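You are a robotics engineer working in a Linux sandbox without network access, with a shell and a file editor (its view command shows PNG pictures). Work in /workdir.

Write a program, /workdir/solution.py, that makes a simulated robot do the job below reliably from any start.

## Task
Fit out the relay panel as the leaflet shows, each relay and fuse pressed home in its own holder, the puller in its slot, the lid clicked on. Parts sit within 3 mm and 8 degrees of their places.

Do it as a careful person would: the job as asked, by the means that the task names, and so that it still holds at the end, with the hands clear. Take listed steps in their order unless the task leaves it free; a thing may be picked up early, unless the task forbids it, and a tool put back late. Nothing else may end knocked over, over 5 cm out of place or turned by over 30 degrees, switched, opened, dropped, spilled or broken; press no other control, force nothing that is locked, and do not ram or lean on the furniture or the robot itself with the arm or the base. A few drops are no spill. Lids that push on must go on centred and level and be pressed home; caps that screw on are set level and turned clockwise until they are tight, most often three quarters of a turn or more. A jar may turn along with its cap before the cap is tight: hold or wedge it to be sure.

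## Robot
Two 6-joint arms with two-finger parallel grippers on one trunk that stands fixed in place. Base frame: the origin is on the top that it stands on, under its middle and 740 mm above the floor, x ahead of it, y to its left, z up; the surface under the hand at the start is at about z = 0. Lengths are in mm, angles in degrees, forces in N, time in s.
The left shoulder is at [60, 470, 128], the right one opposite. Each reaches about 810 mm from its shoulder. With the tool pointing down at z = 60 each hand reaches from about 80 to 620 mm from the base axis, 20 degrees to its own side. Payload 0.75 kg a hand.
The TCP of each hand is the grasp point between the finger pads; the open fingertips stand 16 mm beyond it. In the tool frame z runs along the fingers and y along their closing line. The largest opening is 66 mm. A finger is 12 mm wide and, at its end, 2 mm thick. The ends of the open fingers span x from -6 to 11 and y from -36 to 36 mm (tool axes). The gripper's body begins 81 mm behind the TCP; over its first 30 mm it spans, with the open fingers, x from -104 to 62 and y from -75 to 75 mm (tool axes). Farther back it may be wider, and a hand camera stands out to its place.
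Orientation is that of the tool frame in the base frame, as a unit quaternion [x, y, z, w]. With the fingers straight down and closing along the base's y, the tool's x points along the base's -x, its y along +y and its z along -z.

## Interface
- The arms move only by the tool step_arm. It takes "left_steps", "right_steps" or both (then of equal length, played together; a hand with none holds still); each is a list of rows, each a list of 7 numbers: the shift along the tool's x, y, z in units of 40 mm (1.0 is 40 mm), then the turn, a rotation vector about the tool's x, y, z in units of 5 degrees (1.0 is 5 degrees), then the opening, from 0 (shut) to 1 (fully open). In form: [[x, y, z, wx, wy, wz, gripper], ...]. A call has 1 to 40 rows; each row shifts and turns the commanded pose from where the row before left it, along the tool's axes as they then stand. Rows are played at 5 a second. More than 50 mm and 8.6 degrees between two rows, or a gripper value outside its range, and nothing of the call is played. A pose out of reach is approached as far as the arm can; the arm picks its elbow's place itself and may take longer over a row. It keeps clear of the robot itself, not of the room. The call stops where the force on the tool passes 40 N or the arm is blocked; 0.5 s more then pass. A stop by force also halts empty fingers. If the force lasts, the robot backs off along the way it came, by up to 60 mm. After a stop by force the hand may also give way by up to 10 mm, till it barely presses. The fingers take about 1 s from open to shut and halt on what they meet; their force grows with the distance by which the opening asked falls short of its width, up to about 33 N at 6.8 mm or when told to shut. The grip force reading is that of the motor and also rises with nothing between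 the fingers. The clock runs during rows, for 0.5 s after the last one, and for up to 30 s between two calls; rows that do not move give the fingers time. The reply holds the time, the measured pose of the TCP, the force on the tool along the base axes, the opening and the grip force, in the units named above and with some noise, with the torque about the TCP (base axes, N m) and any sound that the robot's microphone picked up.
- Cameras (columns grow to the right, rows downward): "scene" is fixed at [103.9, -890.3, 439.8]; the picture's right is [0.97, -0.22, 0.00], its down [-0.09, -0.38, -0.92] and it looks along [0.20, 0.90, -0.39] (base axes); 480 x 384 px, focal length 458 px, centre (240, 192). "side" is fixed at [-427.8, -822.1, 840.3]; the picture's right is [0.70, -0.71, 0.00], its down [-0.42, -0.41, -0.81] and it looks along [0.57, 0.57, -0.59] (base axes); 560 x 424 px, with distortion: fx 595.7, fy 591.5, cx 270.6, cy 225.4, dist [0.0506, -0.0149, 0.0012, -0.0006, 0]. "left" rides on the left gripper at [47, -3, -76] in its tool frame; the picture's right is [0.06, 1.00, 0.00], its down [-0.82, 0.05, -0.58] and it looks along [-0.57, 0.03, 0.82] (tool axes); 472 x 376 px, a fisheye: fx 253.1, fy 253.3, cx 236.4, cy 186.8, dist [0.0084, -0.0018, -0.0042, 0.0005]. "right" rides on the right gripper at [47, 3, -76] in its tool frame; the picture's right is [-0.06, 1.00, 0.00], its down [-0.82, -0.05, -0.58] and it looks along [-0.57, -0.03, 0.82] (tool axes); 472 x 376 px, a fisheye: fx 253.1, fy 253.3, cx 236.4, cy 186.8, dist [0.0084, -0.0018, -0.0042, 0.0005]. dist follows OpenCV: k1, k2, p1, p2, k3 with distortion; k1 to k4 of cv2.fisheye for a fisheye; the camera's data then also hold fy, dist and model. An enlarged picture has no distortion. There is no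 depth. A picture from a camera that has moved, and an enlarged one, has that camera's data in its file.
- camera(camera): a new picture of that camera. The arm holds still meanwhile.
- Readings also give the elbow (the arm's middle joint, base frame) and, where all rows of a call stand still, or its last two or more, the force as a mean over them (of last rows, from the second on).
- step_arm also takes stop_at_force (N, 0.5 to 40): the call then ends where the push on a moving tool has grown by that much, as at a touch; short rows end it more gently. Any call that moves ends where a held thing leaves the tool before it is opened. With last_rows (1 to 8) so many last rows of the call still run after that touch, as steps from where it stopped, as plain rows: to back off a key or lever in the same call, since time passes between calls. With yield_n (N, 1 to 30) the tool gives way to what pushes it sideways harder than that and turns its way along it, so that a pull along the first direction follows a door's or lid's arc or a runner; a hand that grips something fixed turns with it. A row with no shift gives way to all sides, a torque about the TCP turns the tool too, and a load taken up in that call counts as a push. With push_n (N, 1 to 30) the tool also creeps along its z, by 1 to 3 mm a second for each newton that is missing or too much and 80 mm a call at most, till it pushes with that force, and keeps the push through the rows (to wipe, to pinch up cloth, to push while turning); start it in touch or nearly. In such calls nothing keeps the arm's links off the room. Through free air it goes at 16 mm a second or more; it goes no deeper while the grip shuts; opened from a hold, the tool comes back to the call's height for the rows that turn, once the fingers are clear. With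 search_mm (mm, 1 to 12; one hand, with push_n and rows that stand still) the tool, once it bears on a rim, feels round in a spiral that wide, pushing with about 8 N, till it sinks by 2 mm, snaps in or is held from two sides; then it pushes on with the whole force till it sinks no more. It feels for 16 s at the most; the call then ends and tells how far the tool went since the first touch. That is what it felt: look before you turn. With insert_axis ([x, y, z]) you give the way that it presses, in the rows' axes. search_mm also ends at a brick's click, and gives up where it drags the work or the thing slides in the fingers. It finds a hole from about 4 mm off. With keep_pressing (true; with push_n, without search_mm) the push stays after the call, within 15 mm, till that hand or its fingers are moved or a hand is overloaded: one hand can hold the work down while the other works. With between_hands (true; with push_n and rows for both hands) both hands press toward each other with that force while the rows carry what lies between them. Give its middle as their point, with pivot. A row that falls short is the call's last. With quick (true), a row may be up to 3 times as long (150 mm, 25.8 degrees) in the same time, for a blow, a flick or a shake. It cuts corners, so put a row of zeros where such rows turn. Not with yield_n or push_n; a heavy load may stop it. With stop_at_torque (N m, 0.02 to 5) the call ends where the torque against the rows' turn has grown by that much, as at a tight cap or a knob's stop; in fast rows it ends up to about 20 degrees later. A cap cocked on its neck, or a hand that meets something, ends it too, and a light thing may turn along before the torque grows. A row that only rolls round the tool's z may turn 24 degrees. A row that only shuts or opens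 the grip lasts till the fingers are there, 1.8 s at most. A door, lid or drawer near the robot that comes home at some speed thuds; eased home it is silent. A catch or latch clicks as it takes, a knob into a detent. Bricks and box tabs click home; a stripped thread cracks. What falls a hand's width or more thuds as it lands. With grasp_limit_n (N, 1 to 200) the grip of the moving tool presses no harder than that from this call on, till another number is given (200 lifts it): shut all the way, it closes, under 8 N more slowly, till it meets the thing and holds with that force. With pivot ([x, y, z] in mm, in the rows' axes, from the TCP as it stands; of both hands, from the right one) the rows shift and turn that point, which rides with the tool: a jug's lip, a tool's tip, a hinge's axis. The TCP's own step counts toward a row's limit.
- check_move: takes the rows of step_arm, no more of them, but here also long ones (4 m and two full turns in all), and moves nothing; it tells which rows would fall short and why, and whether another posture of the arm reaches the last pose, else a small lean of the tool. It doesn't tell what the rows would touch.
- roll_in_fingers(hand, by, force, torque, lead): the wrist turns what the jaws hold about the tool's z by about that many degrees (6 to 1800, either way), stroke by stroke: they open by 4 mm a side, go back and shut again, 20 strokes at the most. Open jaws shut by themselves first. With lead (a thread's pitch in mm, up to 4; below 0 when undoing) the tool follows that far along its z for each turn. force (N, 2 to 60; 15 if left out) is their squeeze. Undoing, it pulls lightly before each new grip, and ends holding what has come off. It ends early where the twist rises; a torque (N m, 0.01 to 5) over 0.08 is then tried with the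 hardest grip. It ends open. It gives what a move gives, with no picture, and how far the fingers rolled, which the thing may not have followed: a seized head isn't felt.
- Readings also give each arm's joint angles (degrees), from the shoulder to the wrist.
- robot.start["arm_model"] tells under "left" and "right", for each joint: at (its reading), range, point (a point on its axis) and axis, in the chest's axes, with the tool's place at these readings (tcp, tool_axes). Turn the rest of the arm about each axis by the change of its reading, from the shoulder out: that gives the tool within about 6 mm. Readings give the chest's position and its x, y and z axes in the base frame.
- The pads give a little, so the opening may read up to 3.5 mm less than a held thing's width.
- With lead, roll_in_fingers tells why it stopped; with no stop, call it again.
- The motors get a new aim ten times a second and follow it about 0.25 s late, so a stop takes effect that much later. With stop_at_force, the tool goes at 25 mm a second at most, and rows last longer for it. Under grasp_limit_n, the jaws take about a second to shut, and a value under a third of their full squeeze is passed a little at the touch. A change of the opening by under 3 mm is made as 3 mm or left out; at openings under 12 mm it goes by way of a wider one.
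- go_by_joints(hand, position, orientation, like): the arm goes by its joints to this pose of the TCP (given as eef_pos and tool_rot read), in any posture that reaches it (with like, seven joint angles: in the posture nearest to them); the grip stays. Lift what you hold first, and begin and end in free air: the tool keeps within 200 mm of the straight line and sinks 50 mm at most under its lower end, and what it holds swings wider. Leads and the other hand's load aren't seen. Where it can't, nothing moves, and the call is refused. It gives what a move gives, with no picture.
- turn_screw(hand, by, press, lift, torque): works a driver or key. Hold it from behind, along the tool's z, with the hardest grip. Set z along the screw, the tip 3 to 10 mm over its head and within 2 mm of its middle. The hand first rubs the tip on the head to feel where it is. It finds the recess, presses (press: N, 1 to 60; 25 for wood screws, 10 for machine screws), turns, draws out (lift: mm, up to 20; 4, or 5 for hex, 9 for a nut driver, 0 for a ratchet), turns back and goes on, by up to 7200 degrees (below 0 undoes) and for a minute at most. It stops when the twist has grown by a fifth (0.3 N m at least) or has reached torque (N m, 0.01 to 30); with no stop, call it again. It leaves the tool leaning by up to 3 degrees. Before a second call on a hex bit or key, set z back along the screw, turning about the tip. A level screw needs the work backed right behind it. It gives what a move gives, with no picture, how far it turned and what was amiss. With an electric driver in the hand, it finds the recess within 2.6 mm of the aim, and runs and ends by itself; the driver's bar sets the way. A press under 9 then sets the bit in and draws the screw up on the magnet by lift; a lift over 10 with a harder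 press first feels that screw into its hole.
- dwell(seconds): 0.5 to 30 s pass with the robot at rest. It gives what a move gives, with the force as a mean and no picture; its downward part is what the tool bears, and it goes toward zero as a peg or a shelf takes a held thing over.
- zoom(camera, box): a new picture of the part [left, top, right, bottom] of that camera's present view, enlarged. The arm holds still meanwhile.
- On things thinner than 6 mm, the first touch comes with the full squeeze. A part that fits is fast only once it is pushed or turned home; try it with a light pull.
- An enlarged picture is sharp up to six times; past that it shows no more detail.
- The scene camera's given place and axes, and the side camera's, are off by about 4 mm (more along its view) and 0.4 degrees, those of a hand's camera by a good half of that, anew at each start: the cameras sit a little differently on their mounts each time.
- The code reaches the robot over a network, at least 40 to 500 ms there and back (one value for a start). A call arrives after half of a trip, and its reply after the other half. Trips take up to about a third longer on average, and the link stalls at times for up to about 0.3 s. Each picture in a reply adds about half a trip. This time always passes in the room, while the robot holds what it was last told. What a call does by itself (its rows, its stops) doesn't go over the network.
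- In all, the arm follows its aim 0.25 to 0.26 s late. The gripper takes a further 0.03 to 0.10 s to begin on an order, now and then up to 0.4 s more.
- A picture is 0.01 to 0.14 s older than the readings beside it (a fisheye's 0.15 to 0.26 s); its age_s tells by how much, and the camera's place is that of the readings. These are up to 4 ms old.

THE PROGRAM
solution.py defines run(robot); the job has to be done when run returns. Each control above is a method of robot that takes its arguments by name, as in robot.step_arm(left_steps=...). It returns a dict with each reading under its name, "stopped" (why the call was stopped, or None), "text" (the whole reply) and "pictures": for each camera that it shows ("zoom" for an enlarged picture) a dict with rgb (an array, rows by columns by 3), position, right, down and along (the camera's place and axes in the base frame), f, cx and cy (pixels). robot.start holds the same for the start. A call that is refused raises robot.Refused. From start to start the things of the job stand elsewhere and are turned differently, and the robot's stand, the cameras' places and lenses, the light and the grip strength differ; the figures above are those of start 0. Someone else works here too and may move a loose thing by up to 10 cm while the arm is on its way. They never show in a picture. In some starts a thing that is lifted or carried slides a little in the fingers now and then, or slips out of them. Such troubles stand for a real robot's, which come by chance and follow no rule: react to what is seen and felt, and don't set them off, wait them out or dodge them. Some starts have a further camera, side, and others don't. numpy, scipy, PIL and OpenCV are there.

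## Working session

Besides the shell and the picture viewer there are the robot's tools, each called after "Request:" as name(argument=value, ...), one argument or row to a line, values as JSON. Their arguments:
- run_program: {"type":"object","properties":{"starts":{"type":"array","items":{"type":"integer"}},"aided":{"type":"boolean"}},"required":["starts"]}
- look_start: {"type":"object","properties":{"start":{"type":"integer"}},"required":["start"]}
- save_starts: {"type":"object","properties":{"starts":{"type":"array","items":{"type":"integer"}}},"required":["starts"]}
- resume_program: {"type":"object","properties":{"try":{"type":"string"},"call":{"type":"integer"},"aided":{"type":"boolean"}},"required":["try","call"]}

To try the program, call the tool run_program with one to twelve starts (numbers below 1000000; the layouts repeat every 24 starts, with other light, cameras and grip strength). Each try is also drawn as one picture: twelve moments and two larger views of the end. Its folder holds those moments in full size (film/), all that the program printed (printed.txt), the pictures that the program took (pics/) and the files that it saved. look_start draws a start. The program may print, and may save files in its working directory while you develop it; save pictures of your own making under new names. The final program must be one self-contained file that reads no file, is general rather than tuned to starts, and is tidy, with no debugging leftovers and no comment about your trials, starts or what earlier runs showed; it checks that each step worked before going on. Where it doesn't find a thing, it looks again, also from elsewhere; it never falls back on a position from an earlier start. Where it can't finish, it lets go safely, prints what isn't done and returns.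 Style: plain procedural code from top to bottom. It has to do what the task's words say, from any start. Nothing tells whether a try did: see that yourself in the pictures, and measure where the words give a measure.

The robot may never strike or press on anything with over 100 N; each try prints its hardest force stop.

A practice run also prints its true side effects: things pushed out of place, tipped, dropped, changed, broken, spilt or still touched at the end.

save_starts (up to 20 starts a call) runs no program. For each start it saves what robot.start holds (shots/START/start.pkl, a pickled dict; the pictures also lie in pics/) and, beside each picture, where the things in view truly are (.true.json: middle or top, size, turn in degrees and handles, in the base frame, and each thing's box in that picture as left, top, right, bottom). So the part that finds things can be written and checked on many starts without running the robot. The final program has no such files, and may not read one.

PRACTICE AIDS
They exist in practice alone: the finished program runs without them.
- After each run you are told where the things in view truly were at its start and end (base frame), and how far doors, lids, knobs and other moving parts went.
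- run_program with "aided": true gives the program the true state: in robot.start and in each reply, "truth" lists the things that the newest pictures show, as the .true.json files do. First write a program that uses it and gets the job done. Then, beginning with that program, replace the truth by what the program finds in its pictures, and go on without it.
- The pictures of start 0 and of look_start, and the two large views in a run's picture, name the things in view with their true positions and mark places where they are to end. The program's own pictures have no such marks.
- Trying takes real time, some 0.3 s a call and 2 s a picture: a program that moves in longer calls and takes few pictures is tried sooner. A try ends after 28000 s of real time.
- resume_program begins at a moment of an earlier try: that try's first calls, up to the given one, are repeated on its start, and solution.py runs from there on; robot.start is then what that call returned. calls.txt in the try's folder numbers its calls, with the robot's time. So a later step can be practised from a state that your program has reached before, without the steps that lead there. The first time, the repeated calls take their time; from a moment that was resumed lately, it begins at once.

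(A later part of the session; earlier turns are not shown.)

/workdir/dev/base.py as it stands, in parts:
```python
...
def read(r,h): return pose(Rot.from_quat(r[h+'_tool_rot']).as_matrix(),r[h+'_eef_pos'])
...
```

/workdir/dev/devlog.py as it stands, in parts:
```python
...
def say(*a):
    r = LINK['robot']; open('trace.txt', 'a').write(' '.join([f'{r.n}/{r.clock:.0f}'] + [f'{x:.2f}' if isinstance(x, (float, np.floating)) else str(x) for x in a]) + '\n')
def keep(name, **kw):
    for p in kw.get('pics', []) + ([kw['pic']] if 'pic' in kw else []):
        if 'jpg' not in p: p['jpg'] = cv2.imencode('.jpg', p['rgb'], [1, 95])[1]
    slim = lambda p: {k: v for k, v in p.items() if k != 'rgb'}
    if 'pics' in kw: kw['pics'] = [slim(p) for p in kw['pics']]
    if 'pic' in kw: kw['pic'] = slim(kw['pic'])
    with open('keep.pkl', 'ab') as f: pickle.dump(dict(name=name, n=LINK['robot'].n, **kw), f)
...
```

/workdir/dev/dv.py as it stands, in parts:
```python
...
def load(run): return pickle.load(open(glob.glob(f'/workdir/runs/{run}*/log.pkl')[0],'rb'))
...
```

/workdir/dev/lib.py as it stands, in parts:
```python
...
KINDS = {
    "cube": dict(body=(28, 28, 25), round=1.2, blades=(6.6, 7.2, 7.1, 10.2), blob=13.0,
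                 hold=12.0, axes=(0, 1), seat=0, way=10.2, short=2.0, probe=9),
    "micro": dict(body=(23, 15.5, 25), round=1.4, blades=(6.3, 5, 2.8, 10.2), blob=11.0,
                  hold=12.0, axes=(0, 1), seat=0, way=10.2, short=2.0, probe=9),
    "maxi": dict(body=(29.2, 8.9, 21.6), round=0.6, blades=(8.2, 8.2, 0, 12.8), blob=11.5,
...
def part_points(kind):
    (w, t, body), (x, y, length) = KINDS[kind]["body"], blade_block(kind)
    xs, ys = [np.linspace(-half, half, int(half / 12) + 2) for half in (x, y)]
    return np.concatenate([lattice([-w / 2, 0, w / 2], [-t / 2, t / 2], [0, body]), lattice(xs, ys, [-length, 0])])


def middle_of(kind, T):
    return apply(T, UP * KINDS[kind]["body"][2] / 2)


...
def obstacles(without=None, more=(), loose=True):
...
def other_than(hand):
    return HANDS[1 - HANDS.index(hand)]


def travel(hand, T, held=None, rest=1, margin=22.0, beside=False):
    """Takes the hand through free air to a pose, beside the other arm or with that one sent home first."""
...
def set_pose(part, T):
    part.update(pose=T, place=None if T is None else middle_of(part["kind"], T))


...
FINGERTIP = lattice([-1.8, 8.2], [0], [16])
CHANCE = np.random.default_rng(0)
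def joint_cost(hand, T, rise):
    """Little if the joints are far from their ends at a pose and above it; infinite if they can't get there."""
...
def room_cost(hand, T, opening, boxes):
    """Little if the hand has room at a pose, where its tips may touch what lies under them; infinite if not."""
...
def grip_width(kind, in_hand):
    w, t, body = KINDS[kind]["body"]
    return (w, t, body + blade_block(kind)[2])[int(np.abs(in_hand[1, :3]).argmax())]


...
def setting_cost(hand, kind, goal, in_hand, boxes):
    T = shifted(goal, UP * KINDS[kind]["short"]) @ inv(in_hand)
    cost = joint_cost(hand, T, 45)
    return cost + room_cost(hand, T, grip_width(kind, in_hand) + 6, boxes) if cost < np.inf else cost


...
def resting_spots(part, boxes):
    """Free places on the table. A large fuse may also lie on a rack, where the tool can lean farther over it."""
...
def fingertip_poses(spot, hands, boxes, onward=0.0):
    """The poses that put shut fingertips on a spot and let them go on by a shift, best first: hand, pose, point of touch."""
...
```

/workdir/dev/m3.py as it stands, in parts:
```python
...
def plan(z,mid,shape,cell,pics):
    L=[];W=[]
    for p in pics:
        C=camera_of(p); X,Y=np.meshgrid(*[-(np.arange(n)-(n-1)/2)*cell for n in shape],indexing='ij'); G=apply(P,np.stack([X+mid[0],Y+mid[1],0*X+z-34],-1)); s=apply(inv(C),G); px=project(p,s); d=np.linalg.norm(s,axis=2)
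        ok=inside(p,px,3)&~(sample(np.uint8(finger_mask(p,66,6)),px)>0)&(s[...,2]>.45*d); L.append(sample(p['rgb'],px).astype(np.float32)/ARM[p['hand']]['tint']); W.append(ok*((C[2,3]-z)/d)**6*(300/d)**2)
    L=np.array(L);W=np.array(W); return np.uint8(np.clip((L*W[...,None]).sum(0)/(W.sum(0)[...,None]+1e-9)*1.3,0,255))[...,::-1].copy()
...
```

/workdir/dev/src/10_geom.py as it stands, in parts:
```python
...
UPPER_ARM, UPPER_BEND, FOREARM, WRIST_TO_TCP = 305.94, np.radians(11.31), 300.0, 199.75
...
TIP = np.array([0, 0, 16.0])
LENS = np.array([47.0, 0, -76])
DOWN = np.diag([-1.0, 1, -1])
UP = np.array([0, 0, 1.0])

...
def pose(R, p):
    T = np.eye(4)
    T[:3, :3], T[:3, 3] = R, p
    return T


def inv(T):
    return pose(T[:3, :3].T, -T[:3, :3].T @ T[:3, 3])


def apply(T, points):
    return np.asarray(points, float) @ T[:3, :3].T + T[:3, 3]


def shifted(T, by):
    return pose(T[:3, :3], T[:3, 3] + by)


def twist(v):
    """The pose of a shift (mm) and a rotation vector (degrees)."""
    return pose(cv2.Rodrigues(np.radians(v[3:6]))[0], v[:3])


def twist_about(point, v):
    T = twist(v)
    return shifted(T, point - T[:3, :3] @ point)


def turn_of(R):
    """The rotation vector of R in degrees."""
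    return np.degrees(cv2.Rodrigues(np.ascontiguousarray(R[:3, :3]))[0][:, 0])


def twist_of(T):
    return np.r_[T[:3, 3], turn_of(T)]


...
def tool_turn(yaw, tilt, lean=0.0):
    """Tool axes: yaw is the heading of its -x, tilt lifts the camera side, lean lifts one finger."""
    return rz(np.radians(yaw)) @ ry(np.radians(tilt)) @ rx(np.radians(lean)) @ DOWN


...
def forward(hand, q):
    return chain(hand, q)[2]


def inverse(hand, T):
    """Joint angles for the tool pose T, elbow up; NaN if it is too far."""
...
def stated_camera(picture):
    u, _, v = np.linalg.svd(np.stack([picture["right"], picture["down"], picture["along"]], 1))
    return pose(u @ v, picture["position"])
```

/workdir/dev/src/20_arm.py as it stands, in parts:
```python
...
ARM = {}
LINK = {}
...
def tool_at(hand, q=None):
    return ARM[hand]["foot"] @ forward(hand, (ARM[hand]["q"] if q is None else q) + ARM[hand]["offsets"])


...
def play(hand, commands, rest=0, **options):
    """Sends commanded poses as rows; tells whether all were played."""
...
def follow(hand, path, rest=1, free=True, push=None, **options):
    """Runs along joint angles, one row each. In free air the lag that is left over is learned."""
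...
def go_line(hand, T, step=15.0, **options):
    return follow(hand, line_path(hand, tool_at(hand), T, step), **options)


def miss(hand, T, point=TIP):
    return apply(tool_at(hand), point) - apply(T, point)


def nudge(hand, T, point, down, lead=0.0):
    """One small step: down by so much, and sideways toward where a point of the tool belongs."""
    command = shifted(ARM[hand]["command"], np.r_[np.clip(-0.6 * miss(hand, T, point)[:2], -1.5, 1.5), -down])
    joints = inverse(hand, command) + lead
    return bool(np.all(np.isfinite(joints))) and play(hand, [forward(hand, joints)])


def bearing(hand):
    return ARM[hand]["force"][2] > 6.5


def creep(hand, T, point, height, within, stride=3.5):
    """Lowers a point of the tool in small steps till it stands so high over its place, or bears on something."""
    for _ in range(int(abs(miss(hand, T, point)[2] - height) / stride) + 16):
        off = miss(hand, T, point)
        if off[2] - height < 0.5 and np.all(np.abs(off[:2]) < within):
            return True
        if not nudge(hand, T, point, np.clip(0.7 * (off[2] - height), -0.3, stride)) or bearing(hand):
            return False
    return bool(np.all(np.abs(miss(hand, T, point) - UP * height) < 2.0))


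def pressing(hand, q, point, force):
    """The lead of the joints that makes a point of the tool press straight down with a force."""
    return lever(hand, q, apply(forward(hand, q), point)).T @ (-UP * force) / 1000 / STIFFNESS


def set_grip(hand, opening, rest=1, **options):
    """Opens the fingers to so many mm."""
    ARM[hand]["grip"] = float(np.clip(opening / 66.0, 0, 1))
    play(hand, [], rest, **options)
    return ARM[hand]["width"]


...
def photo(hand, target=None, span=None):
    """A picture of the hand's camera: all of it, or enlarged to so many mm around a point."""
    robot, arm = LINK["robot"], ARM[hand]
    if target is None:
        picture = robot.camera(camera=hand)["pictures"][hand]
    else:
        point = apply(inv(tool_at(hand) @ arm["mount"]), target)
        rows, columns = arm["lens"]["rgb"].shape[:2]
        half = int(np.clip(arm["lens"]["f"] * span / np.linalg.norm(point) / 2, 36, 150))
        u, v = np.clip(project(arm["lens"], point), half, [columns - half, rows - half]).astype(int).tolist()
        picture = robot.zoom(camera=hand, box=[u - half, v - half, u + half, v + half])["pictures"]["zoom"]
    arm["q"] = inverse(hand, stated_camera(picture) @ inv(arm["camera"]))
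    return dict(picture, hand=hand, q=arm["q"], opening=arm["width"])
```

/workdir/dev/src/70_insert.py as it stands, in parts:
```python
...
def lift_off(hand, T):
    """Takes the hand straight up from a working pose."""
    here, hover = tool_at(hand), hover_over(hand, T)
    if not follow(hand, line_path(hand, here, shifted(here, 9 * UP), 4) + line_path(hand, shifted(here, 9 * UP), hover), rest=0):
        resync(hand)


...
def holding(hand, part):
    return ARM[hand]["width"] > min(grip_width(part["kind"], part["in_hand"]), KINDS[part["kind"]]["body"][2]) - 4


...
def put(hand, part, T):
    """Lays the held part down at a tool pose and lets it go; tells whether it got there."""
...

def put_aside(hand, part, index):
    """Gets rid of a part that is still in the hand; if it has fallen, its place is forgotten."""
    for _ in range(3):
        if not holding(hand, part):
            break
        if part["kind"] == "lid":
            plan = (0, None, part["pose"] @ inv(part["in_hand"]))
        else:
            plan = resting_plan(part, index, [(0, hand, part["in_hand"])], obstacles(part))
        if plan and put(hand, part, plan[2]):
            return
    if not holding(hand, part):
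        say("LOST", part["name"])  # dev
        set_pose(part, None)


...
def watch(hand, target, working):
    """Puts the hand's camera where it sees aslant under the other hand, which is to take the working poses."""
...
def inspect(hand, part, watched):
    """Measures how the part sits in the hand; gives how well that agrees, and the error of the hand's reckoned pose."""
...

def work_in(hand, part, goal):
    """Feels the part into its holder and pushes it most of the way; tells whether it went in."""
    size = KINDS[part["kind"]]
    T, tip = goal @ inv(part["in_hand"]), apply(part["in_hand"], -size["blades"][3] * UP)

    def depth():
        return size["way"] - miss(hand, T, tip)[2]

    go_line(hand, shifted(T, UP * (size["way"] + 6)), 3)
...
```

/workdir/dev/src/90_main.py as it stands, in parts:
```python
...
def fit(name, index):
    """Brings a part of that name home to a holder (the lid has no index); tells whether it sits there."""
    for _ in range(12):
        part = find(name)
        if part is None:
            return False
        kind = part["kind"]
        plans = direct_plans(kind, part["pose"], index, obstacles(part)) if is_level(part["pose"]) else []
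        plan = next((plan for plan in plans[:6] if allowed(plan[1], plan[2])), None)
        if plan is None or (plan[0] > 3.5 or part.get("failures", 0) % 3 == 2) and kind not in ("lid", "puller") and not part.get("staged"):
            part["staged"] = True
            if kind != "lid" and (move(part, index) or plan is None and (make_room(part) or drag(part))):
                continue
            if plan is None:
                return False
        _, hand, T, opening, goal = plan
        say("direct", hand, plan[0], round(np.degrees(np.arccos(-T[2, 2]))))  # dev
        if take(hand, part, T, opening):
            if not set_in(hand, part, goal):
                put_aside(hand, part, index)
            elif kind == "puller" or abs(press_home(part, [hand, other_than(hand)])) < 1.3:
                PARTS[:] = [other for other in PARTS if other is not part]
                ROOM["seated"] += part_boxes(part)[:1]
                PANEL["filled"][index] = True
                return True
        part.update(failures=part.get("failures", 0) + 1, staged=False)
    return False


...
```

```bash
cd /workdir; cat dev/lg2.py; python3 dev/lg2.py 027_start0 812 845
```

```text
import sys,pickle,numpy as np
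from dv import *
np.set_printoptions(precision=1,suppress=True,linewidth=200)
L=pickle.load(open(f'/workdir/runs/{sys.argv[1]}/log.pkl','rb'))['log']
a,b=int(sys.argv[2]),int(sys.argv[3]); st=pickle.load(open(f'/workdir/shots/{sys.argv[1].split("start")[1]}/start.pkl','rb'))
C={h:read_pose(st,h) for h in HANDS}
for e in L[:b]:
    r=e['r']
    if e['name']=='go_by_joints': C[e['kw']['hand']]=pose(Rotation.from_quat(e['kw']['orientation']).as_matrix(),e['kw']['position'])
    if e['name']!='step_arm': continue
    h=[k for k in e['kw'] if k.endswith('steps')][0][:-6]
    for row in e['kw'][h+'_steps']: C[h]=C[h]@twist(np.r_[np.array(row[:3])*40,np.array(row[3:6])*5])
    if r['stopped'] or 'out of reach' in r['text']: C[h]=read_pose(r,h)
    if e['n']>=a: print(e['n'],h[0],len(e['kw'][h+'_steps']),r['clock'],'cmd',np.degrees(inverse(h,C[h])).round(2).tolist(),'q-cmd',np.degrees(inverse(h,read_pose(r,h))-inverse(h,C[h])).round(2).tolist())
812 l 40 940.8 cmd [59.49, 11.9, 104.6, 39.65, 41.31, 89.03] q-cmd [0.5, 0.92, -0.52, -0.33, -0.24, 0.17]
813 l 9 943.1 cmd [58.55, 14.75, 109.78, 51.14, 28.65, 107.84] q-cmd [0.36, -0.56, -0.5, -0.76, -0.29, 0.91]
814 l 6 944.9 cmd [58.49, 17.98, 111.35, 59.34, 26.53, 98.96] q-cmd [0.36, -0.5, -0.39, -0.05, -0.42, 0.23]
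815 r 26 950.9 cmd [47.15, 35.58, 64.77, 23.88, 88.2, -107.86] q-cmd [-0.62, 0.15, -0.38, -0.28, 0.64, 0.02]
818 l 2 952.3 cmd [59.92, 18.6, 108.09, 47.03, 27.88, 111.74] q-cmd [-0.12, -0.53, 0.41, -0.38, -0.44, 0.5]
819 l 1 953.1 cmd [59.93, 18.83, 108.08, 47.33, 27.73, 111.4] q-cmd [-0.09, -0.53, 0.36, -0.51, -0.36, 0.75]
820 l 1 953.9 cmd [59.91, 19.03, 108.1, 47.66, 27.59, 111.01] q-cmd [-0.05, -0.37, 0.36, -0.51, -0.47, 0.99]
821 l 1 954.7 cmd [59.89, 19.15, 108.13, 47.87, 27.51, 110.77] q-cmd [-0.01, -0.46, 0.27, -0.58, -0.4, 0.88]
822 l 1 955.5 cmd [59.85, 19.24, 108.24, 48.18, 27.39, 110.39] q-cmd [0.01, -0.38, 0.15, -0.24, -0.42, 0.53]
823 l 1 956.2 cmd [59.8, 19.21, 108.43, 48.43, 27.31, 110.08] q-cmd [0.08, -0.37, -0.01, -0.03, -0.47, 0.26]
824 l 1 957.0 cmd [59.72, 19.18, 108.71, 48.83, 27.19, 109.57] q-cmd [0.18, -0.34, -0.19, -0.02, -0.61, 0.26]
825 l 1 957.8 cmd [59.65, 19.12, 109.05, 49.27, 27.06, 109.03] q-cmd [0.17, -0.24, -0.26, 0.2, -0.43, -0.06]
826 l 1 958.6 cmd [59.57, 19.05, 109.16, 49.35, 27.08, 108.88] q-cmd [0.22, -0.12, -0.36, 0.1, -0.37, 0.08]
827 l 1 959.4 cmd [59.5, 18.97, 109.21, 49.34, 27.14, 108.84] q-cmd [0.29, -0.06, -0.34, 0.2, -0.47, 0.03]
828 l 1 960.2 cmd [59.42, 18.92, 109.22, 49.31, 27.21, 108.82] q-cmd [0.38, -0.01, -0.36, 0.13, -0.56, 0.23]
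829 l 1 961.0 cmd [59.35, 18.87, 109.24, 49.28, 27.28, 108.81] q-cmd [0.46, 0.03, -0.36, 0.16, -0.63, 0.25]
830 l 1 961.8 cmd [59.27, 18.82, 109.24, 49.25, 27.35, 108.79] q-cmd [0.52, 0.07, -0.34, 0.31, -0.69, 0.07]
831 l 1 962.6 cmd [59.2, 18.78, 109.24, 49.21, 27.43, 108.78] q-cmd [0.6, 0.09, -0.3, 0.36, -0.78, 0.06]
832 l 1 963.4 cmd [59.12, 18.75, 109.21, 49.16, 27.51, 108.78] q-cmd [0.6, 0.14, -0.29, 0.55, -0.66, -0.07]
833 l 1 964.2 cmd [59.04, 18.74, 109.15, 49.09, 27.6, 108.81] q-cmd [0.66, 0.13, -0.22, 0.63, -0.75, -0.12]
834 l 1 965.1 cmd [58.97, 18.74, 109.08, 49.02, 27.69, 108.84] q-cmd [0.7, 0.08, -0.11, 0.7, -0.81, -0.17]
835 l 1 965.9 cmd [58.92, 18.76, 108.98, 48.92, 27.77, 108.92] q-cmd [0.78, 0.02, 0.02, 0.55, -0.95, -0.02]
836 l 1 966.7 cmd [58.89, 18.79, 108.86, 48.8, 27.85, 109.03] q-cmd [0.7, 0.08, -0.08, 0.31, -0.6, -0.03]
837 l 1 967.5 cmd [58.87, 18.83, 108.72, 48.66, 27.93, 109.17] q-cmd [0.71, 0.02, 0.11, 0.48, -0.68, -0.21]
838 l 1 968.3 cmd [58.86, 19.06, 108.63, 48.87, 27.84, 108.94] q-cmd [0.68, -0.22, 0.19, 0.23, -0.53, -0.04]
839 l 1 969.1 cmd [58.87, 19.3, 108.52, 49.05, 27.75, 108.73] q-cmd [0.35, -0.48, 0.26, -0.22, -0.41, 0.6]
840 l 1 969.9 cmd [59.15, 19.51, 108.46, 49.17, 27.48, 108.79] q-cmd [-0.01, -0.54, 0.38, 0.28, -0.17, -0.19]
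841 l 1 970.7 cmd [59.43, 19.72, 108.41, 49.29, 27.21, 108.86] q-cmd [-0.16, -0.69, 0.48, 0.81, -0.37, -0.61]
844 l 8 973.3 cmd [59.43, 19.72, 108.41, 49.29, 27.21, 108.86] q-cmd [-0.05, -0.61, 0.22, -0.08, -0.28, 0.25]
845 l 8 975.5 cmd [59.06, 19.94, 108.04, 49.21, 27.53, 108.69] q-cmd [0.32, -0.45, 0.02, -0.18, -0.08, 0.25]
```

```bash
cd /workdir; tail -qn1 runs/012_start*/printed.txt runs/026_start*/printed.txt runs/025_start*/printed.txt; ls -l --time-style=full-iso runs/012_start*/log.pkl runs/026_start*/log.pkl runs/027_start*/log.pkl runs/011*/log.pkl runs/025*/log.pkl| awk '{print $7,$9}'; for r in 026_start0 026_start3 026_start7; do ls runs/$r/pics | wc -l; done; nproc; free -g; df -h /workdir | tail -1
```

```text
calls 136 clock 250.5 real 468 cpu 17
calls 132 clock 283.1 real 483 cpu 17
calls 130 clock 288.0 real 483 cpu 16
calls 130 clock 280.4 real 462 cpu 17
calls 134 clock 309.0 real 498 cpu 17
calls 130 clock 235.4 real 441 cpu 16
calls 126 clock 243.1 real 428 cpu 15
calls 124 clock 246.6 real 455 cpu 14
calls 138 clock 262.8 real 455 cpu 17
calls 126 clock 228.0 real 411 cpu 16
calls 5335 clock 6703 real 8685 cpu 332
calls 8276 clock 13100 real 13135 cpu 621
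calls 2924 clock 4083 real 5187 cpu 207
calls 64 clock 140 real 231 cpu 18
calls 64 clock 155 real 245 cpu 19
calls 64 clock 139 real 210 cpu 19
13:20:28.074566842 runs/011_start0/log.pkl
13:31:57.518592041 runs/012_start0/log.pkl
13:32:45.742593803 runs/012_start1/log.pkl
13:32:11.226592542 runs/012_start2/log.pkl
13:32:23.682592997 runs/012_start3/log.pkl
13:33:01.746594388 runs/012_start4/log.pkl
13:31:28.302590973 runs/012_start5/log.pkl
13:32:23.290592983 runs/012_start6/log.pkl
13:31:43.990591547 runs/012_start7/log.pkl
13:32:17.826592783 runs/012_start8/log.pkl
13:32:03.514592260 runs/012_start9/log.pkl
16:15:11.980219903 runs/025_start0/log.pkl
16:15:24.144312328 runs/025_start3/log.pkl
16:14:48.218949152 runs/025_start5/log.pkl
19:03:25.599318934 runs/026_start0/log.pkl
20:17:36.271481603 runs/026_start3/log.pkl
18:05:07.963191098 runs/026_start7/log.pkl
20:49:16.975551072 runs/027_start0/log.pkl
20:48:00.231548267 runs/027_start3/log.pkl
1426
2672
774
2
               total        used        free      shared  buff/cache   available
Mem:               3           0           3           0           0           3
Swap:              0           0           0
/dev/vda        252G  3.9G   78G   5% /
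```

```bash
cd /workdir; cat dev/src/50_survey.py; python3 - <<'E'
import pickle,collections
for run in ('026_start7','026_start0'):
    log=pickle.load(open(f'/workdir/runs/{run}/log.pkl','rb'))['log']
    print(collections.Counter((l['name'],x) for l in log for x in l['r']['text'].split('\n') if 'heard' in x))
E
```

```text
# ---------------------------------------------------------------- the map of the table
# Every wide picture is laid on the table's plane in units of the table's own colour. Their median
# shows each thing's footprint, free of glare, shadows and what stands in the way.

MAP_LOW, MAP_SHAPE, CELL = np.array([-60.0, -600.0]), (400, 600), 2.0
GRID = lattice(*[MAP_LOW[k] + CELL * np.arange(MAP_SHAPE[k]) for k in (0, 1)], [0]).reshape(*MAP_SHAPE, 3)
MAP = {}


def under(boxes, points=GRID, grow=0.0):
    """The height of the boxes over points of the table; zero where there is none."""
    height = np.zeros(np.shape(points)[:-1])
    for frame, half in boxes:
        covered = np.all(np.abs(apply(inv(frame), points))[..., :2] < half[:2] + grow, -1)
        height = np.maximum(height, covered * (frame[2, 3] + half[2]))
    return height


def floor_at(points):
    return under(ROOM["plate"] + ROOM["panel"] + ROOM["racks"], points)


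def finger_mask(picture, opening, grow=3):
    """The pixels that the hand's own fingers cover."""
    to_camera = inv(camera_of(picture)) @ tool_at(picture["hand"], picture["q"])
    mask = np.zeros(picture["rgb"].shape[:2], np.uint8)
    levels = np.unique(FINGER[:, 2])
    for side in (1, -1):
        for low, high in zip(levels, levels[1:]):
            slab = FINGER[(FINGER[:, 2] >= low) & (FINGER[:, 2] <= high)]
            seen = apply(to_camera, (slab + [0, opening / 2, 0]) * [1, side, 1])
            if picture.get("model") == "fisheye" or seen[:, 2].min() > 5:
                cv2.fillConvexPoly(mask, cv2.convexHull(project(picture, seen).astype(np.int32)), 1)
    return cv2.dilate(mask, np.ones((2 * grow + 1, 2 * grow + 1), np.uint8)) > 0


def table_tint(pictures):
    """The colour cast of the bare table in a camera's pictures."""
    colours = np.concatenate([p["rgb"][::6, ::6].reshape(-1, 3) for p in pictures]).astype(np.float32)
    light = colours.mean(1)
    pale = (light > 0.7 * np.percentile(light, 80)) & (colours.max(1) < 245) & (np.ptp(colours, axis=1) < 0.45 * light)
    return np.median(colours[pale] / light[pale, None], 0)


def table_shade(image, usable, size, tint):
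    """The bare table's colour at each pixel of an image, shadows included."""
    light = image.mean(2)
    level = np.percentile(light[usable], 80)
    bare = usable & (np.ptp(image / tint, axis=2) < 0.16 * light) & (light > 0.4 * level)
    weight = cv2.GaussianBlur(np.float32(bare), (0, 0), size) + 1e-3
    filled = np.where(bare, light, (cv2.GaussianBlur(np.float32(light * bare), (0, 0), size) + 1e-3 * level) / weight)
    return cv2.medianBlur(np.uint8(filled), 4 * int(size / 1.5) + 1)[..., None] * tint + 1.0


def lay_out(picture, ground):
    """A wide picture on the map: its colours against the table's, and how much each cell counts."""
    C = camera_of(picture)
    seen = apply(inv(C), ground)
    pixels = project(picture, seen)
    hidden = sample(np.uint8(finger_mask(picture, picture["opening"], 6)), pixels) > 0
    distance = np.linalg.norm(seen, axis=2)
    steep = (C[2, 3] - ground[..., 2]) / distance
    usable = inside(picture, pixels, 3) & ~hidden & (seen[..., 2] > 0.45 * distance) & (steep > 0.5)
    for hand in HANDS:
        usable &= np.hypot(*(ground - shoulder(hand)).transpose(2, 0, 1)[:2]) > 70
    image = sample(picture["rgb"], pixels).astype(np.float32)
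    if usable.sum() < 500:
        return np.zeros((*MAP_SHAPE, 4), np.float32), np.zeros(MAP_SHAPE, np.float32)
    colours = np.float32(image / table_shade(image, usable, 14, ARM[picture["hand"]]["tint"]))
    edges = np.abs(ndimage.gaussian_laplace(np.log(image.mean(2) + 10), 1.0))
    edges = cv2.GaussianBlur(np.minimum(edges / 0.03, 1), (0, 0), 2)
    return np.dstack([colours, edges]), np.float32(usable * steep ** 4 * (300 / distance))


def draw_map(pictures):
    ground = GRID + (floor_at(GRID)[..., None] + 4) * UP
    colours, weights = map(np.array, zip(*[lay_out(picture, ground) for picture in pictures]))
    total = weights.sum(0)
    result = np.ones((*MAP_SHAPE, 4), np.float32)
    for k in range(4):
        order = np.argsort(colours[..., k], 0)
        middle = (np.cumsum(np.take_along_axis(weights, order, 0), 0) >= total / 2).argmax(0)
        result[..., k] = np.take_along_axis(colours[..., k], np.take_along_axis(order, middle[None], 0), 0)[0]
    result[total == 0] = (1, 1, 1, 0)
    MAP.update(colours=result[..., :3], edges=result[..., 3], wrong=[])


def match_rectangle(scores, size, turns, allowed, filled):
    """The score and the frame of the best place for a rectangle, be it filled or a mere outline."""
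    reach = int(np.hypot(*size) / 2 / CELL) + 5
    points = lattice(*[CELL * np.arange(-reach, reach + 1)] * 2, [0]).reshape(2 * reach + 1, -1, 3)
    best = (-np.inf, None)
    for turn in np.radians(turns):
        out = (np.abs(points @ rz(turn))[..., :2] - np.array(size) / 2).max(-1)
        kernel = np.exp(-(out / 2.5) ** 2) if not filled else -out * np.exp(-(out / 5) ** 2)
        found = cv2.filter2D(np.float32(scores), -1, np.float32(kernel / kernel[kernel > 0].sum()), borderType=cv2.BORDER_CONSTANT)
        _, score, _, (j, i) = cv2.minMaxLoc(found, np.uint8(allowed))
        if score > best[0]:
            best = (score, pose(rz(turn), GRID[i, j]))
    return best


def dark_lines():
    light = MAP["colours"].mean(2)
    return np.clip(cv2.morphologyEx(light, cv2.MORPH_BLACKHAT, np.ones((7, 7), np.uint8)), 0, 0.2) * (light > 0.4) / 0.2


def find_furniture():
    """Puts the leaflet and the two racks into the room; tells whether they showed."""
    ahead, aside = apply(inv(PANEL["pose"]), GRID).transpose(2, 0, 1)[:2]
    foot, frame = match_rectangle(dark_lines(), (0, 416), np.arange(-16, 16.1, 0.5), (ahead > 120) & (ahead < 300), False)
    MAP["leaflet"] = frame
    ROOM["leaflet"] = [box(frame @ pose(ry(np.radians(22)), 0), (-4, -216, -70), (170, 216, 320))]
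    wood, scores, ROOM["racks"] = likeness(MAP["colours"], "wood"), [], []
    for side, size in ((-1, (92, 227)), (1, (84, 201))):
        score, frame = match_rectangle(wood, size, np.arange(-20, 20.1, 0.5), side * aside > 200, True)
        ROOM["racks"].append(box(frame, (-size[0] / 2, -size[1] / 2, 0), (size[0] / 2, size[1] / 2, 17)))
        scores.append(score)
    return foot > 0.25 and min(scores) > 0.25


def spot_lid(lid):
    """Gives the lid the pose in which its outline shows on the map."""
    taken = under([box(MAP["leaflet"], (-5, -215, 0), (400, 215, 1))] + ROOM["racks"] + ROOM["plate"], grow=3) > 0
    room = cv2.distanceTransform(np.uint8(~taken), cv2.DIST_L2, 3) * CELL
    allowed = (room > 55) & (GRID[..., 0] > 100) & (np.abs(GRID[..., 1]) < 540)
    score, frame = match_rectangle(dark_lines() * ~taken, (230, 134), np.arange(0, 180, 1.5), allowed, False)
    if score > 0.25:
        set_pose(lid, shifted(frame, UP * blade_block("lid")[2]))


def spot_puller(puller):
    """Expects the puller upright in the near inner corner of the left rack."""
    frame = ROOM["racks"][1][0]
    set_pose(puller, pose(frame[:3, :3] @ rz(np.pi / 2), apply(frame, [-22, -76, 0]) * [1, 1, 0] + 4 * UP))


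def set_pose(part, T):
    part.update(pose=T, place=None if T is None else middle_of(part["kind"], T))


def open_ground():
    """Where loose parts can show on the map."""
    x, y, _ = GRID.transpose(2, 0, 1)
    lid = [b for part in PARTS if part["kind"] == "lid" and part["pose"] is not None for b in part_boxes(part)]
    behind, aside, _ = apply(inv(MAP["leaflet"]), GRID).transpose(2, 0, 1)
    free = (under(ROOM["glands"], grow=1) + under(ROOM["seated"], grow=5) + under(lid, grow=12) == 0)
    free &= (behind < -5) | (np.abs(aside) > 220 + 0.3 * behind)
    free &= (np.abs(y) < 560) & (x > -35) & (x < 690) & (np.hypot(np.maximum(x, 0), y) > 58)
    return free & (np.hypot(np.maximum(x - 60, 0), np.abs(y) - 470) > 112)


def map_likeness(colour):
    """How much each cell of the map looks like a part of that colour, and not like what it lies on."""
    colours = MAP["colours"]
    on_panel, on_plate, on_rack = [under(ROOM[name], grow=by) > 0 for name, by in (("panel", 7), ("plate", 3), ("racks", 3))]
    (hue, saturation), light = hue_of(colours), colours.max(-1)
    if colour not in HUES:
        solid = ramp(cv2.morphologyEx(MAP["edges"], cv2.MORPH_CLOSE, np.ones((9, 9), np.uint8)), 0.25, 0.55)
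        tone = {"black": ramp(light, 0.7, 0.35) * ~on_panel,
                "white": (0.25 * ramp(light, 0.88, 1.05) + 0.75 * ramp(light, 1.02, 1.1)) * (under(ROOM["bolts"], grow=2) == 0),
                "grey": ramp(light - 0.2 * on_plate, 0.3, 0.5) * (0.3 + 0.7 * ramp(light, 1.0, 0.9))}[colour]
        return solid * tone * np.maximum(ramp(saturation, 0.6, 0.4), ramp(light, 0.25, 0.17))
    alike = likeness(colours, colour) * ~(on_rack & (np.abs(hue - 26) < 12))
    if colour == "blue":
        excess = colours[..., 2] - colours[..., 0]
        return alike * np.where(on_plate, ramp(excess / np.percentile(excess[on_plate & ~on_panel], 70), 1.3, 1.9), 1)
    return alike * {"brown": ramp(light, 1.0, 0.8), "orange": ramp(light, 0.6, 0.85)}.get(colour, 1)


def spot_parts():
    """Gives each part that has no place yet the spot of the map that looks most like it."""
    free, r = open_ground(), np.hypot(*np.mgrid[-16:17, -16:17]) * CELL
    for part in sorted(PARTS, key=lambda p: (p["place"] is None, p["colour"] not in HUES, -KINDS[p["kind"]]["blob"])):
        radius = KINDS[part["kind"]]["blob"]
        if part["kind"] == "lid":
            continue
        if part["place"] is None:
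            disc, ring = r <= radius, np.abs(r - 1.5 * radius - 10) < 3
            kernel = np.float32(disc / disc.sum() - ring / ring.sum())
            scores = cv2.filter2D(np.float32(map_likeness(part["colour"]) * free), -1, kernel)
            for place in [place for name, place in MAP["wrong"] if name == part["name"]]:
                scores[np.linalg.norm((GRID - place)[..., :2], axis=2) < 20] = -1
            i, j = np.unravel_index(cv2.GaussianBlur(scores, (0, 0), 1.5).argmax(), MAP_SHAPE)
            if scores[i, j] < 0.12:
                continue
            part["place"] = GRID[i, j] + UP * (floor_at(GRID[i, j]) + KINDS[part["kind"]]["body"][1] / 2)
        free &= np.linalg.norm((GRID - part["place"])[..., :2], axis=2) > radius + 12
Counter({('step_arm', 'heard: snap'): 17})
Counter({('step_arm', 'heard: snap'): 17, ('step_arm', 'heard: pop'): 1})
```

View /workdir/start0/pics/000_side.png

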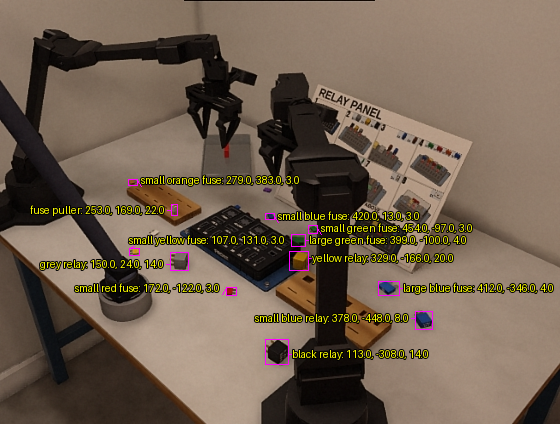

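```bash
cd /workdir/dev; cp -r src src_ctx5; python3 - <<'E'
import re
def sub(f,a,b):
    s=open(f).read(); assert s.count(a)==1,(f,a,s.count(a)); open(f,'w').write(s.replace(a,b))
def between(f,a,b,new):
    s=open(f).read(); i=s.index(a); j=s.index(b,i) if b else len(s); open(f,'w').write(s[:i]+new+s[j:])
f='src/20_arm.py'
sub(f,'''    arm["q"] = inverse(hand, stated_camera(picture) @ inv(arm["camera"]))
''','''    turn = stated_camera(picture)[:3, :3] @ arm["camera"][:3, :3].T
    arm["q"] = inverse(hand, pose(turn, forward(hand, arm["q"])[:3, 3]))
''')
between(f,'def nudge(','def bearing(','''def beyond(values, slack):
    return values - np.clip(values, -slack, slack)


def nudge(hand, T, point, down, lead=0.0, slack=0.0):
    """One small step down. The wrist, which has the least friction, swings a point of the tool toward its place."""
    command = ARM[hand]["command"]
    reach = np.radians(np.cross(command[:3, :2].T, command[:3, :3] @ (point - WRIST)))
    aside = np.clip(-0.75 * beyond(miss(hand, T, point)[:2], slack), -2, 2)
    swing = np.linalg.solve(reach[:, :2] @ reach[:, :2].T + 0.8 * np.eye(2), reach[:, :2] @ aside)
    righting = np.clip(-0.5 * beyond(turn_of(inv(T) @ tool_at(hand)), np.array([1.5, 1.5, 0.1]) + slack), -0.5, 0.5)
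    command = command @ twist_about(WRIST, np.r_[0, 0, 0, swing, 0]) @ twist_about(point, np.r_[0, 0, 0, righting])
    joints = inverse(hand, shifted(command, -UP * max(down + swing @ reach[:, 2], 0))) + lead
    return bool(np.all(np.isfinite(joints))) and play(hand, [forward(hand, joints)])


''')
sub(f,'np.clip(0.7 * (off[2] - height), -0.3, stride)','min(0.7 * (off[2] - height), stride)')
sub(f,'''        if off[2] - height < 0.5 and np.all(np.abs(off[:2]) < within):''','''        if off[2] - height < 0.5 and np.linalg.norm(off[:2]) < within:''')
sub(f,'stride) + 16)','stride) + 12)')
sub('src/10_geom.py','LENS = np.array([47.0, 0, -76])\n','LENS = np.array([47.0, 0, -76])\nWRIST = np.array([0, 0, -WRIST_TO_TCP])\n')
f='src/70_insert.py'
sub(f,'''def put_aside(hand, part, index):''','''def letting_down(hand, part):
    """A tool pose that brings a part, however askew it is held, as low as it gets over a free place."""
    boxes, choices = obstacles(part), []
    held = apply(part["in_hand"], part_points(part["kind"]))
    spots = resting_spots(part, boxes)
    for spot in spots[CHANCE.integers(len(spots), size=600)]:
        R = tool_turn(CHANCE.uniform(0, 360), CHANCE.uniform(-55, 55))
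        middle, lowest = R @ held.mean(0), (np.r_[held, FINGERTIP] @ R[2]).min()
        T = pose(R, spot - [*middle[:2], lowest])
        cost = joint_cost(hand, T, 30) + (middle[2] - lowest) / 2 + spot[2]
        if cost < np.inf:
            choices.append((cost + room_cost(hand, T, ARM[hand]["width"] + 10, boxes), len(choices), T))
    return min(choices)[2]


def put_aside(hand, part, index):''')
sub(f,'''        if plan and put(hand, part, plan[2]):
            return
''','''        if plan and put(hand, part, plan[2]):
            return
        if part["kind"] != "lid" and put(hand, part, letting_down(hand, part)):
            part["pose"] = None
            return
''')
between(f,'def work_in(',None,'''def lower_onto(hand, T, point, least):
    """Lowers a point of the tool till it lightly bears on something, or stands so high over its place."""
    sent = miss(hand, T, point)[2]
    while least < miss(hand, T, point)[2] < sent + 2.5 and nudge(hand, T, point, 1.0, slack=0.15):
        sent -= 1.0
        TRACE.append([0, *miss(hand, T, point), ARM[hand]["force"][2]])  # dev


def push_down(hand, T, point, least, forces):
    """Presses harder by steps till the point stands so high over its place or a part is heard to go home."""
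    LINK["heard"], pressed, gained = [], 0.0, 0.0
    for force in forces:
        before = miss(hand, T, point)[2]
        lead = pressing(hand, ARM[hand]["q"], point, force - pressed)
        if before < least or went_home() or not nudge(hand, T, point, gained, lead, slack=0.3):
            break
        pressed, gained = force, max(before - miss(hand, T, point)[2], 0)
        TRACE.append([force, *miss(hand, T, point), ARM[hand]["force"][2]])  # dev
    return miss(hand, T, point)[2]


def went_home():
    return bool({"snap", "click"} & set(LINK["heard"]))


def work_in(hand, part, goal):
    """Feels the part into its holder and pushes it most of the way; tells whether it seems to have gone in."""
    size = KINDS[part["kind"]]
    T, tip = goal @ inv(part["in_hand"]), apply(part["in_hand"], -size["blades"][3] * UP)
    go_line(hand, shifted(T, UP * (size["way"] + 8)), 3)
    n = LINK["robot"].n; TRACE.clear()  # dev
    if not creep(hand, T, tip, size["way"] + 2.5, 0.4, 2.0):
        return False
    say("hover", LINK["robot"].n - n, miss(hand, T, tip) @ goal[:3, :3], turn_of(inv(T) @ tool_at(hand)))  # dev
    lower_onto(hand, T, tip, size["short"])
    height = push_down(hand, T, tip, size["way"] - 2.2, range(3, size["probe"], 3))
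    if height < size["way"] - 2.2:
        height = push_down(hand, T, tip, size["short"], range(3, 22, 3))
    say("work", *[np.r_[t[0], (t[1:4] @ goal[:3, :3])[:2], size["way"] - t[3], t[4]].round(1).tolist() for k, t in enumerate(TRACE) if t[0] or k + 1 == len(TRACE) or TRACE[k + 1][0]])  # dev
    keep("work", trace=TRACE, kind=part["kind"])  # dev
    follow(hand, [ARM[hand]["q"]], free=False)
    return height < 0.55 * size["way"]


def stands_in(hand, part, goal, watched):
    """Whether a small fuse, which turns easily in the grip, is seen to stand upright in its slots."""
    _, error = inspect(hand, part, watched)
    off = twist_of(inv(goal) @ error @ tool_at(hand) @ part["in_hand"])
    say("stands", off)  # dev
    return part["kind"] != "mini" or bool(np.all(np.abs(off) < [2.0, 1.8, 4.2, 12, 6, 6]))


def set_in(hand, part, goal):
    """Takes the held part to its holder and works it in; tells whether it is left there."""
    kind, way = part["kind"], KINDS[part["kind"]]["way"]
    T = goal @ inv(part["in_hand"])
    above = shifted(T, UP * (way + 12))
    if not (travel(hand, shifted(T, UP * (way + 38)), part) and go_line(hand, above, 8, rest=2)):
        return False
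    watched = holding(hand, part) and watch(other_than(hand), middle_of(kind, above @ part["in_hand"]), [above, T])
    for aside in ((0, 0), (0, 0), (0, 0.6), (0, -0.6), (0.9, 0), (-0.9, 0)):
        if not holding(hand, part):
            return False
        merit, error = inspect(hand, part, watched)
        aim = inv(error) @ goal @ twist([*aside, 0, 0, 0, 0])
        T = aim @ inv(part["in_hand"])
        if merit < 0.35 or setting_cost(hand, kind, shifted(aim, UP), part["in_hand"], obstacles(part)) == np.inf:
            break
        if work_in(hand, part, aim) and stands_in(hand, part, goal, watched):
            set_pose(part, goal)
            set_grip(hand, grip_width(kind, part["in_hand"]) + 6)
            lift_off(hand, T)
            return True
        above = shifted(T, UP * (way + 12))
        go_line(hand, above, 5, rest=2)
    go_line(hand, shifted(above, 26 * UP))
    return False


def press_home(part, hands):
    """Presses on the part's head with shut fingertips; tells whether it went home."""
    head = apply(part["pose"], UP * KINDS[part["kind"]]["body"][2])
    for most, (hand, T, point) in zip((33, 45, 45), fingertip_poses(head, hands, obstacles(part))):
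        ARM[hand]["grip"] = 0.0
        if not (travel(hand, shifted(T, 32 * UP)) and go_line(hand, shifted(T, 12 * UP), 8)):
            continue
        creep(hand, T, point, 6, 0.8)
        TRACE.clear()  # dev
        LINK["heard"] = []
        lower_onto(hand, T, point, -2)
        height = miss(hand, T, point)[2] if went_home() else push_down(hand, T, point, -2, range(6, most, 6))
        say("press", hand, round(np.degrees(np.arccos(-T[2, 2]))), np.round([t[3] for t in TRACE if t[0]], 1), miss(hand, T, point), ARM[hand]["force"], LINK["heard"])  # dev
        lift_off(hand, T)
        if went_home() or (most > 33 and abs(height) < 1.3):
            return True
        if height < -2 or height > KINDS[part["kind"]]["way"]:
            break
    return False
TRACE = []  # dev
''')
sub('src/90_main.py','''elif kind == "puller" or abs(press_home(part, [hand, other_than(hand)])) < 1.3:''','''elif kind == "puller" or went_home() or press_home(part, [hand, other_than(hand)]):''')
E
grep -n "np.abs(goal" src/*; cat fk.py | head -80
```

```text
# kinematic stand-in with perception stubbed, to catch crashes
import sys,pickle,os; sys.path.insert(0,'/workdir'); os.chdir('/tmp')
import numpy as np, solution as S
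from solution import *
n=int(sys.argv[1])
class Fake:
    class Refused(Exception): pass
    def __init__(s):
        s.start=pickle.load(open(f'/workdir/shots/{n}/start.pkl','rb')); s.T={h:read_pose(s.start,h) for h in HANDS}; s.g={h:1 for h in HANDS}; s.t=0; s.w={}
        s.M={h:inv(s.T[h])@stated_camera(s.start['pictures'][h]) for h in HANDS}
    def at(s,h):
        q=inverse(h,s.T[h]); return forward(h,q-lag(h,q,ARM[h]['way'])+ARM[h]['bias'])
    def reply(s):
        r=dict(stopped=None,text='',clock=s.t)
        for h in HANDS: T=s.at(h); r.update({h+'_eef_pos':T[:3,3],h+'_tool_rot':Rotation.from_matrix(T[:3,:3]).as_quat(),h+'_grip_width':max(66*s.g[h],s.w.get(h,0)),h+'_contact_force':[0,0,0]})
        return r
    def step_arm(s,**kw):
        for h in HANDS:
            for r in kw.get(h+'_steps',[]):
                assert np.linalg.norm(r[:3])*40<=50 and np.linalg.norm(r[3:6])*5<=8.6,r
                s.T[h]=s.T[h]@twist(np.r_[np.array(r[:3])*40,np.array(r[3:6])*5]); s.t+=.2
                if r[6]==0 and s.g[h]>0: s.w[h]=66*s.g[h]-10
                if r[6]>0: s.w[h]=0
                s.g[h]=r[6]
        s.t+=.7
        return s.reply()
    def check_move(s,**k): return dict(text='')
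    def camera(s,camera,box=None):
        C=s.at(camera)@s.M[camera]; p=dict(s.start['pictures'][camera],position=C[:3,3],right=C[:3,0],down=C[:3,1],along=C[:3,2])
        return dict(pictures={camera:p,'zoom':p},text='')
    zoom=camera
    def go_by_joints(s,hand,position,orientation,like=None):
        s.T[hand]=pose(Rotation.from_quat(orientation).as_matrix(),position); return s.reply()
def bearings():
    st=pickle.load(open('/workdir/dev/st.pkl','rb'))[n]; PANEL['pose']=st['PANEL']['pose']
    for h in HANDS: ARM[h]['tint']=np.ones(3)
    furnish(); ROOM.update(racks=[],seated=[]); MAP.update(pickle.load(open(f'/tmp/map{n}.pkl','rb'))); MAP['wrong']=[]; find_furniture(); spot_all(); return True
S.get_bearings=bearings
S.recognise=lambda pics,p,th:(p['kind'],p['colour'],p['pose'] if p['pose'] is not None else lying(p['kind'],*p['place'][:2],floor_at(p['place']),CHANCE.uniform(0,360)))
rf=S.fit_part; S.fit_part=lambda v,k,T,*a,**kw:(rf(v,k,T,*a,**kw),T)[1]
rj=S.judge; S.judge=lambda *a:(rj(*a),np.ones(4))[1]
rp=S.press_home; S.press_home=lambda *a:0*rp(*a)
open('trace.txt','w'); open('keep.pkl','w'); S.run(Fake())
```

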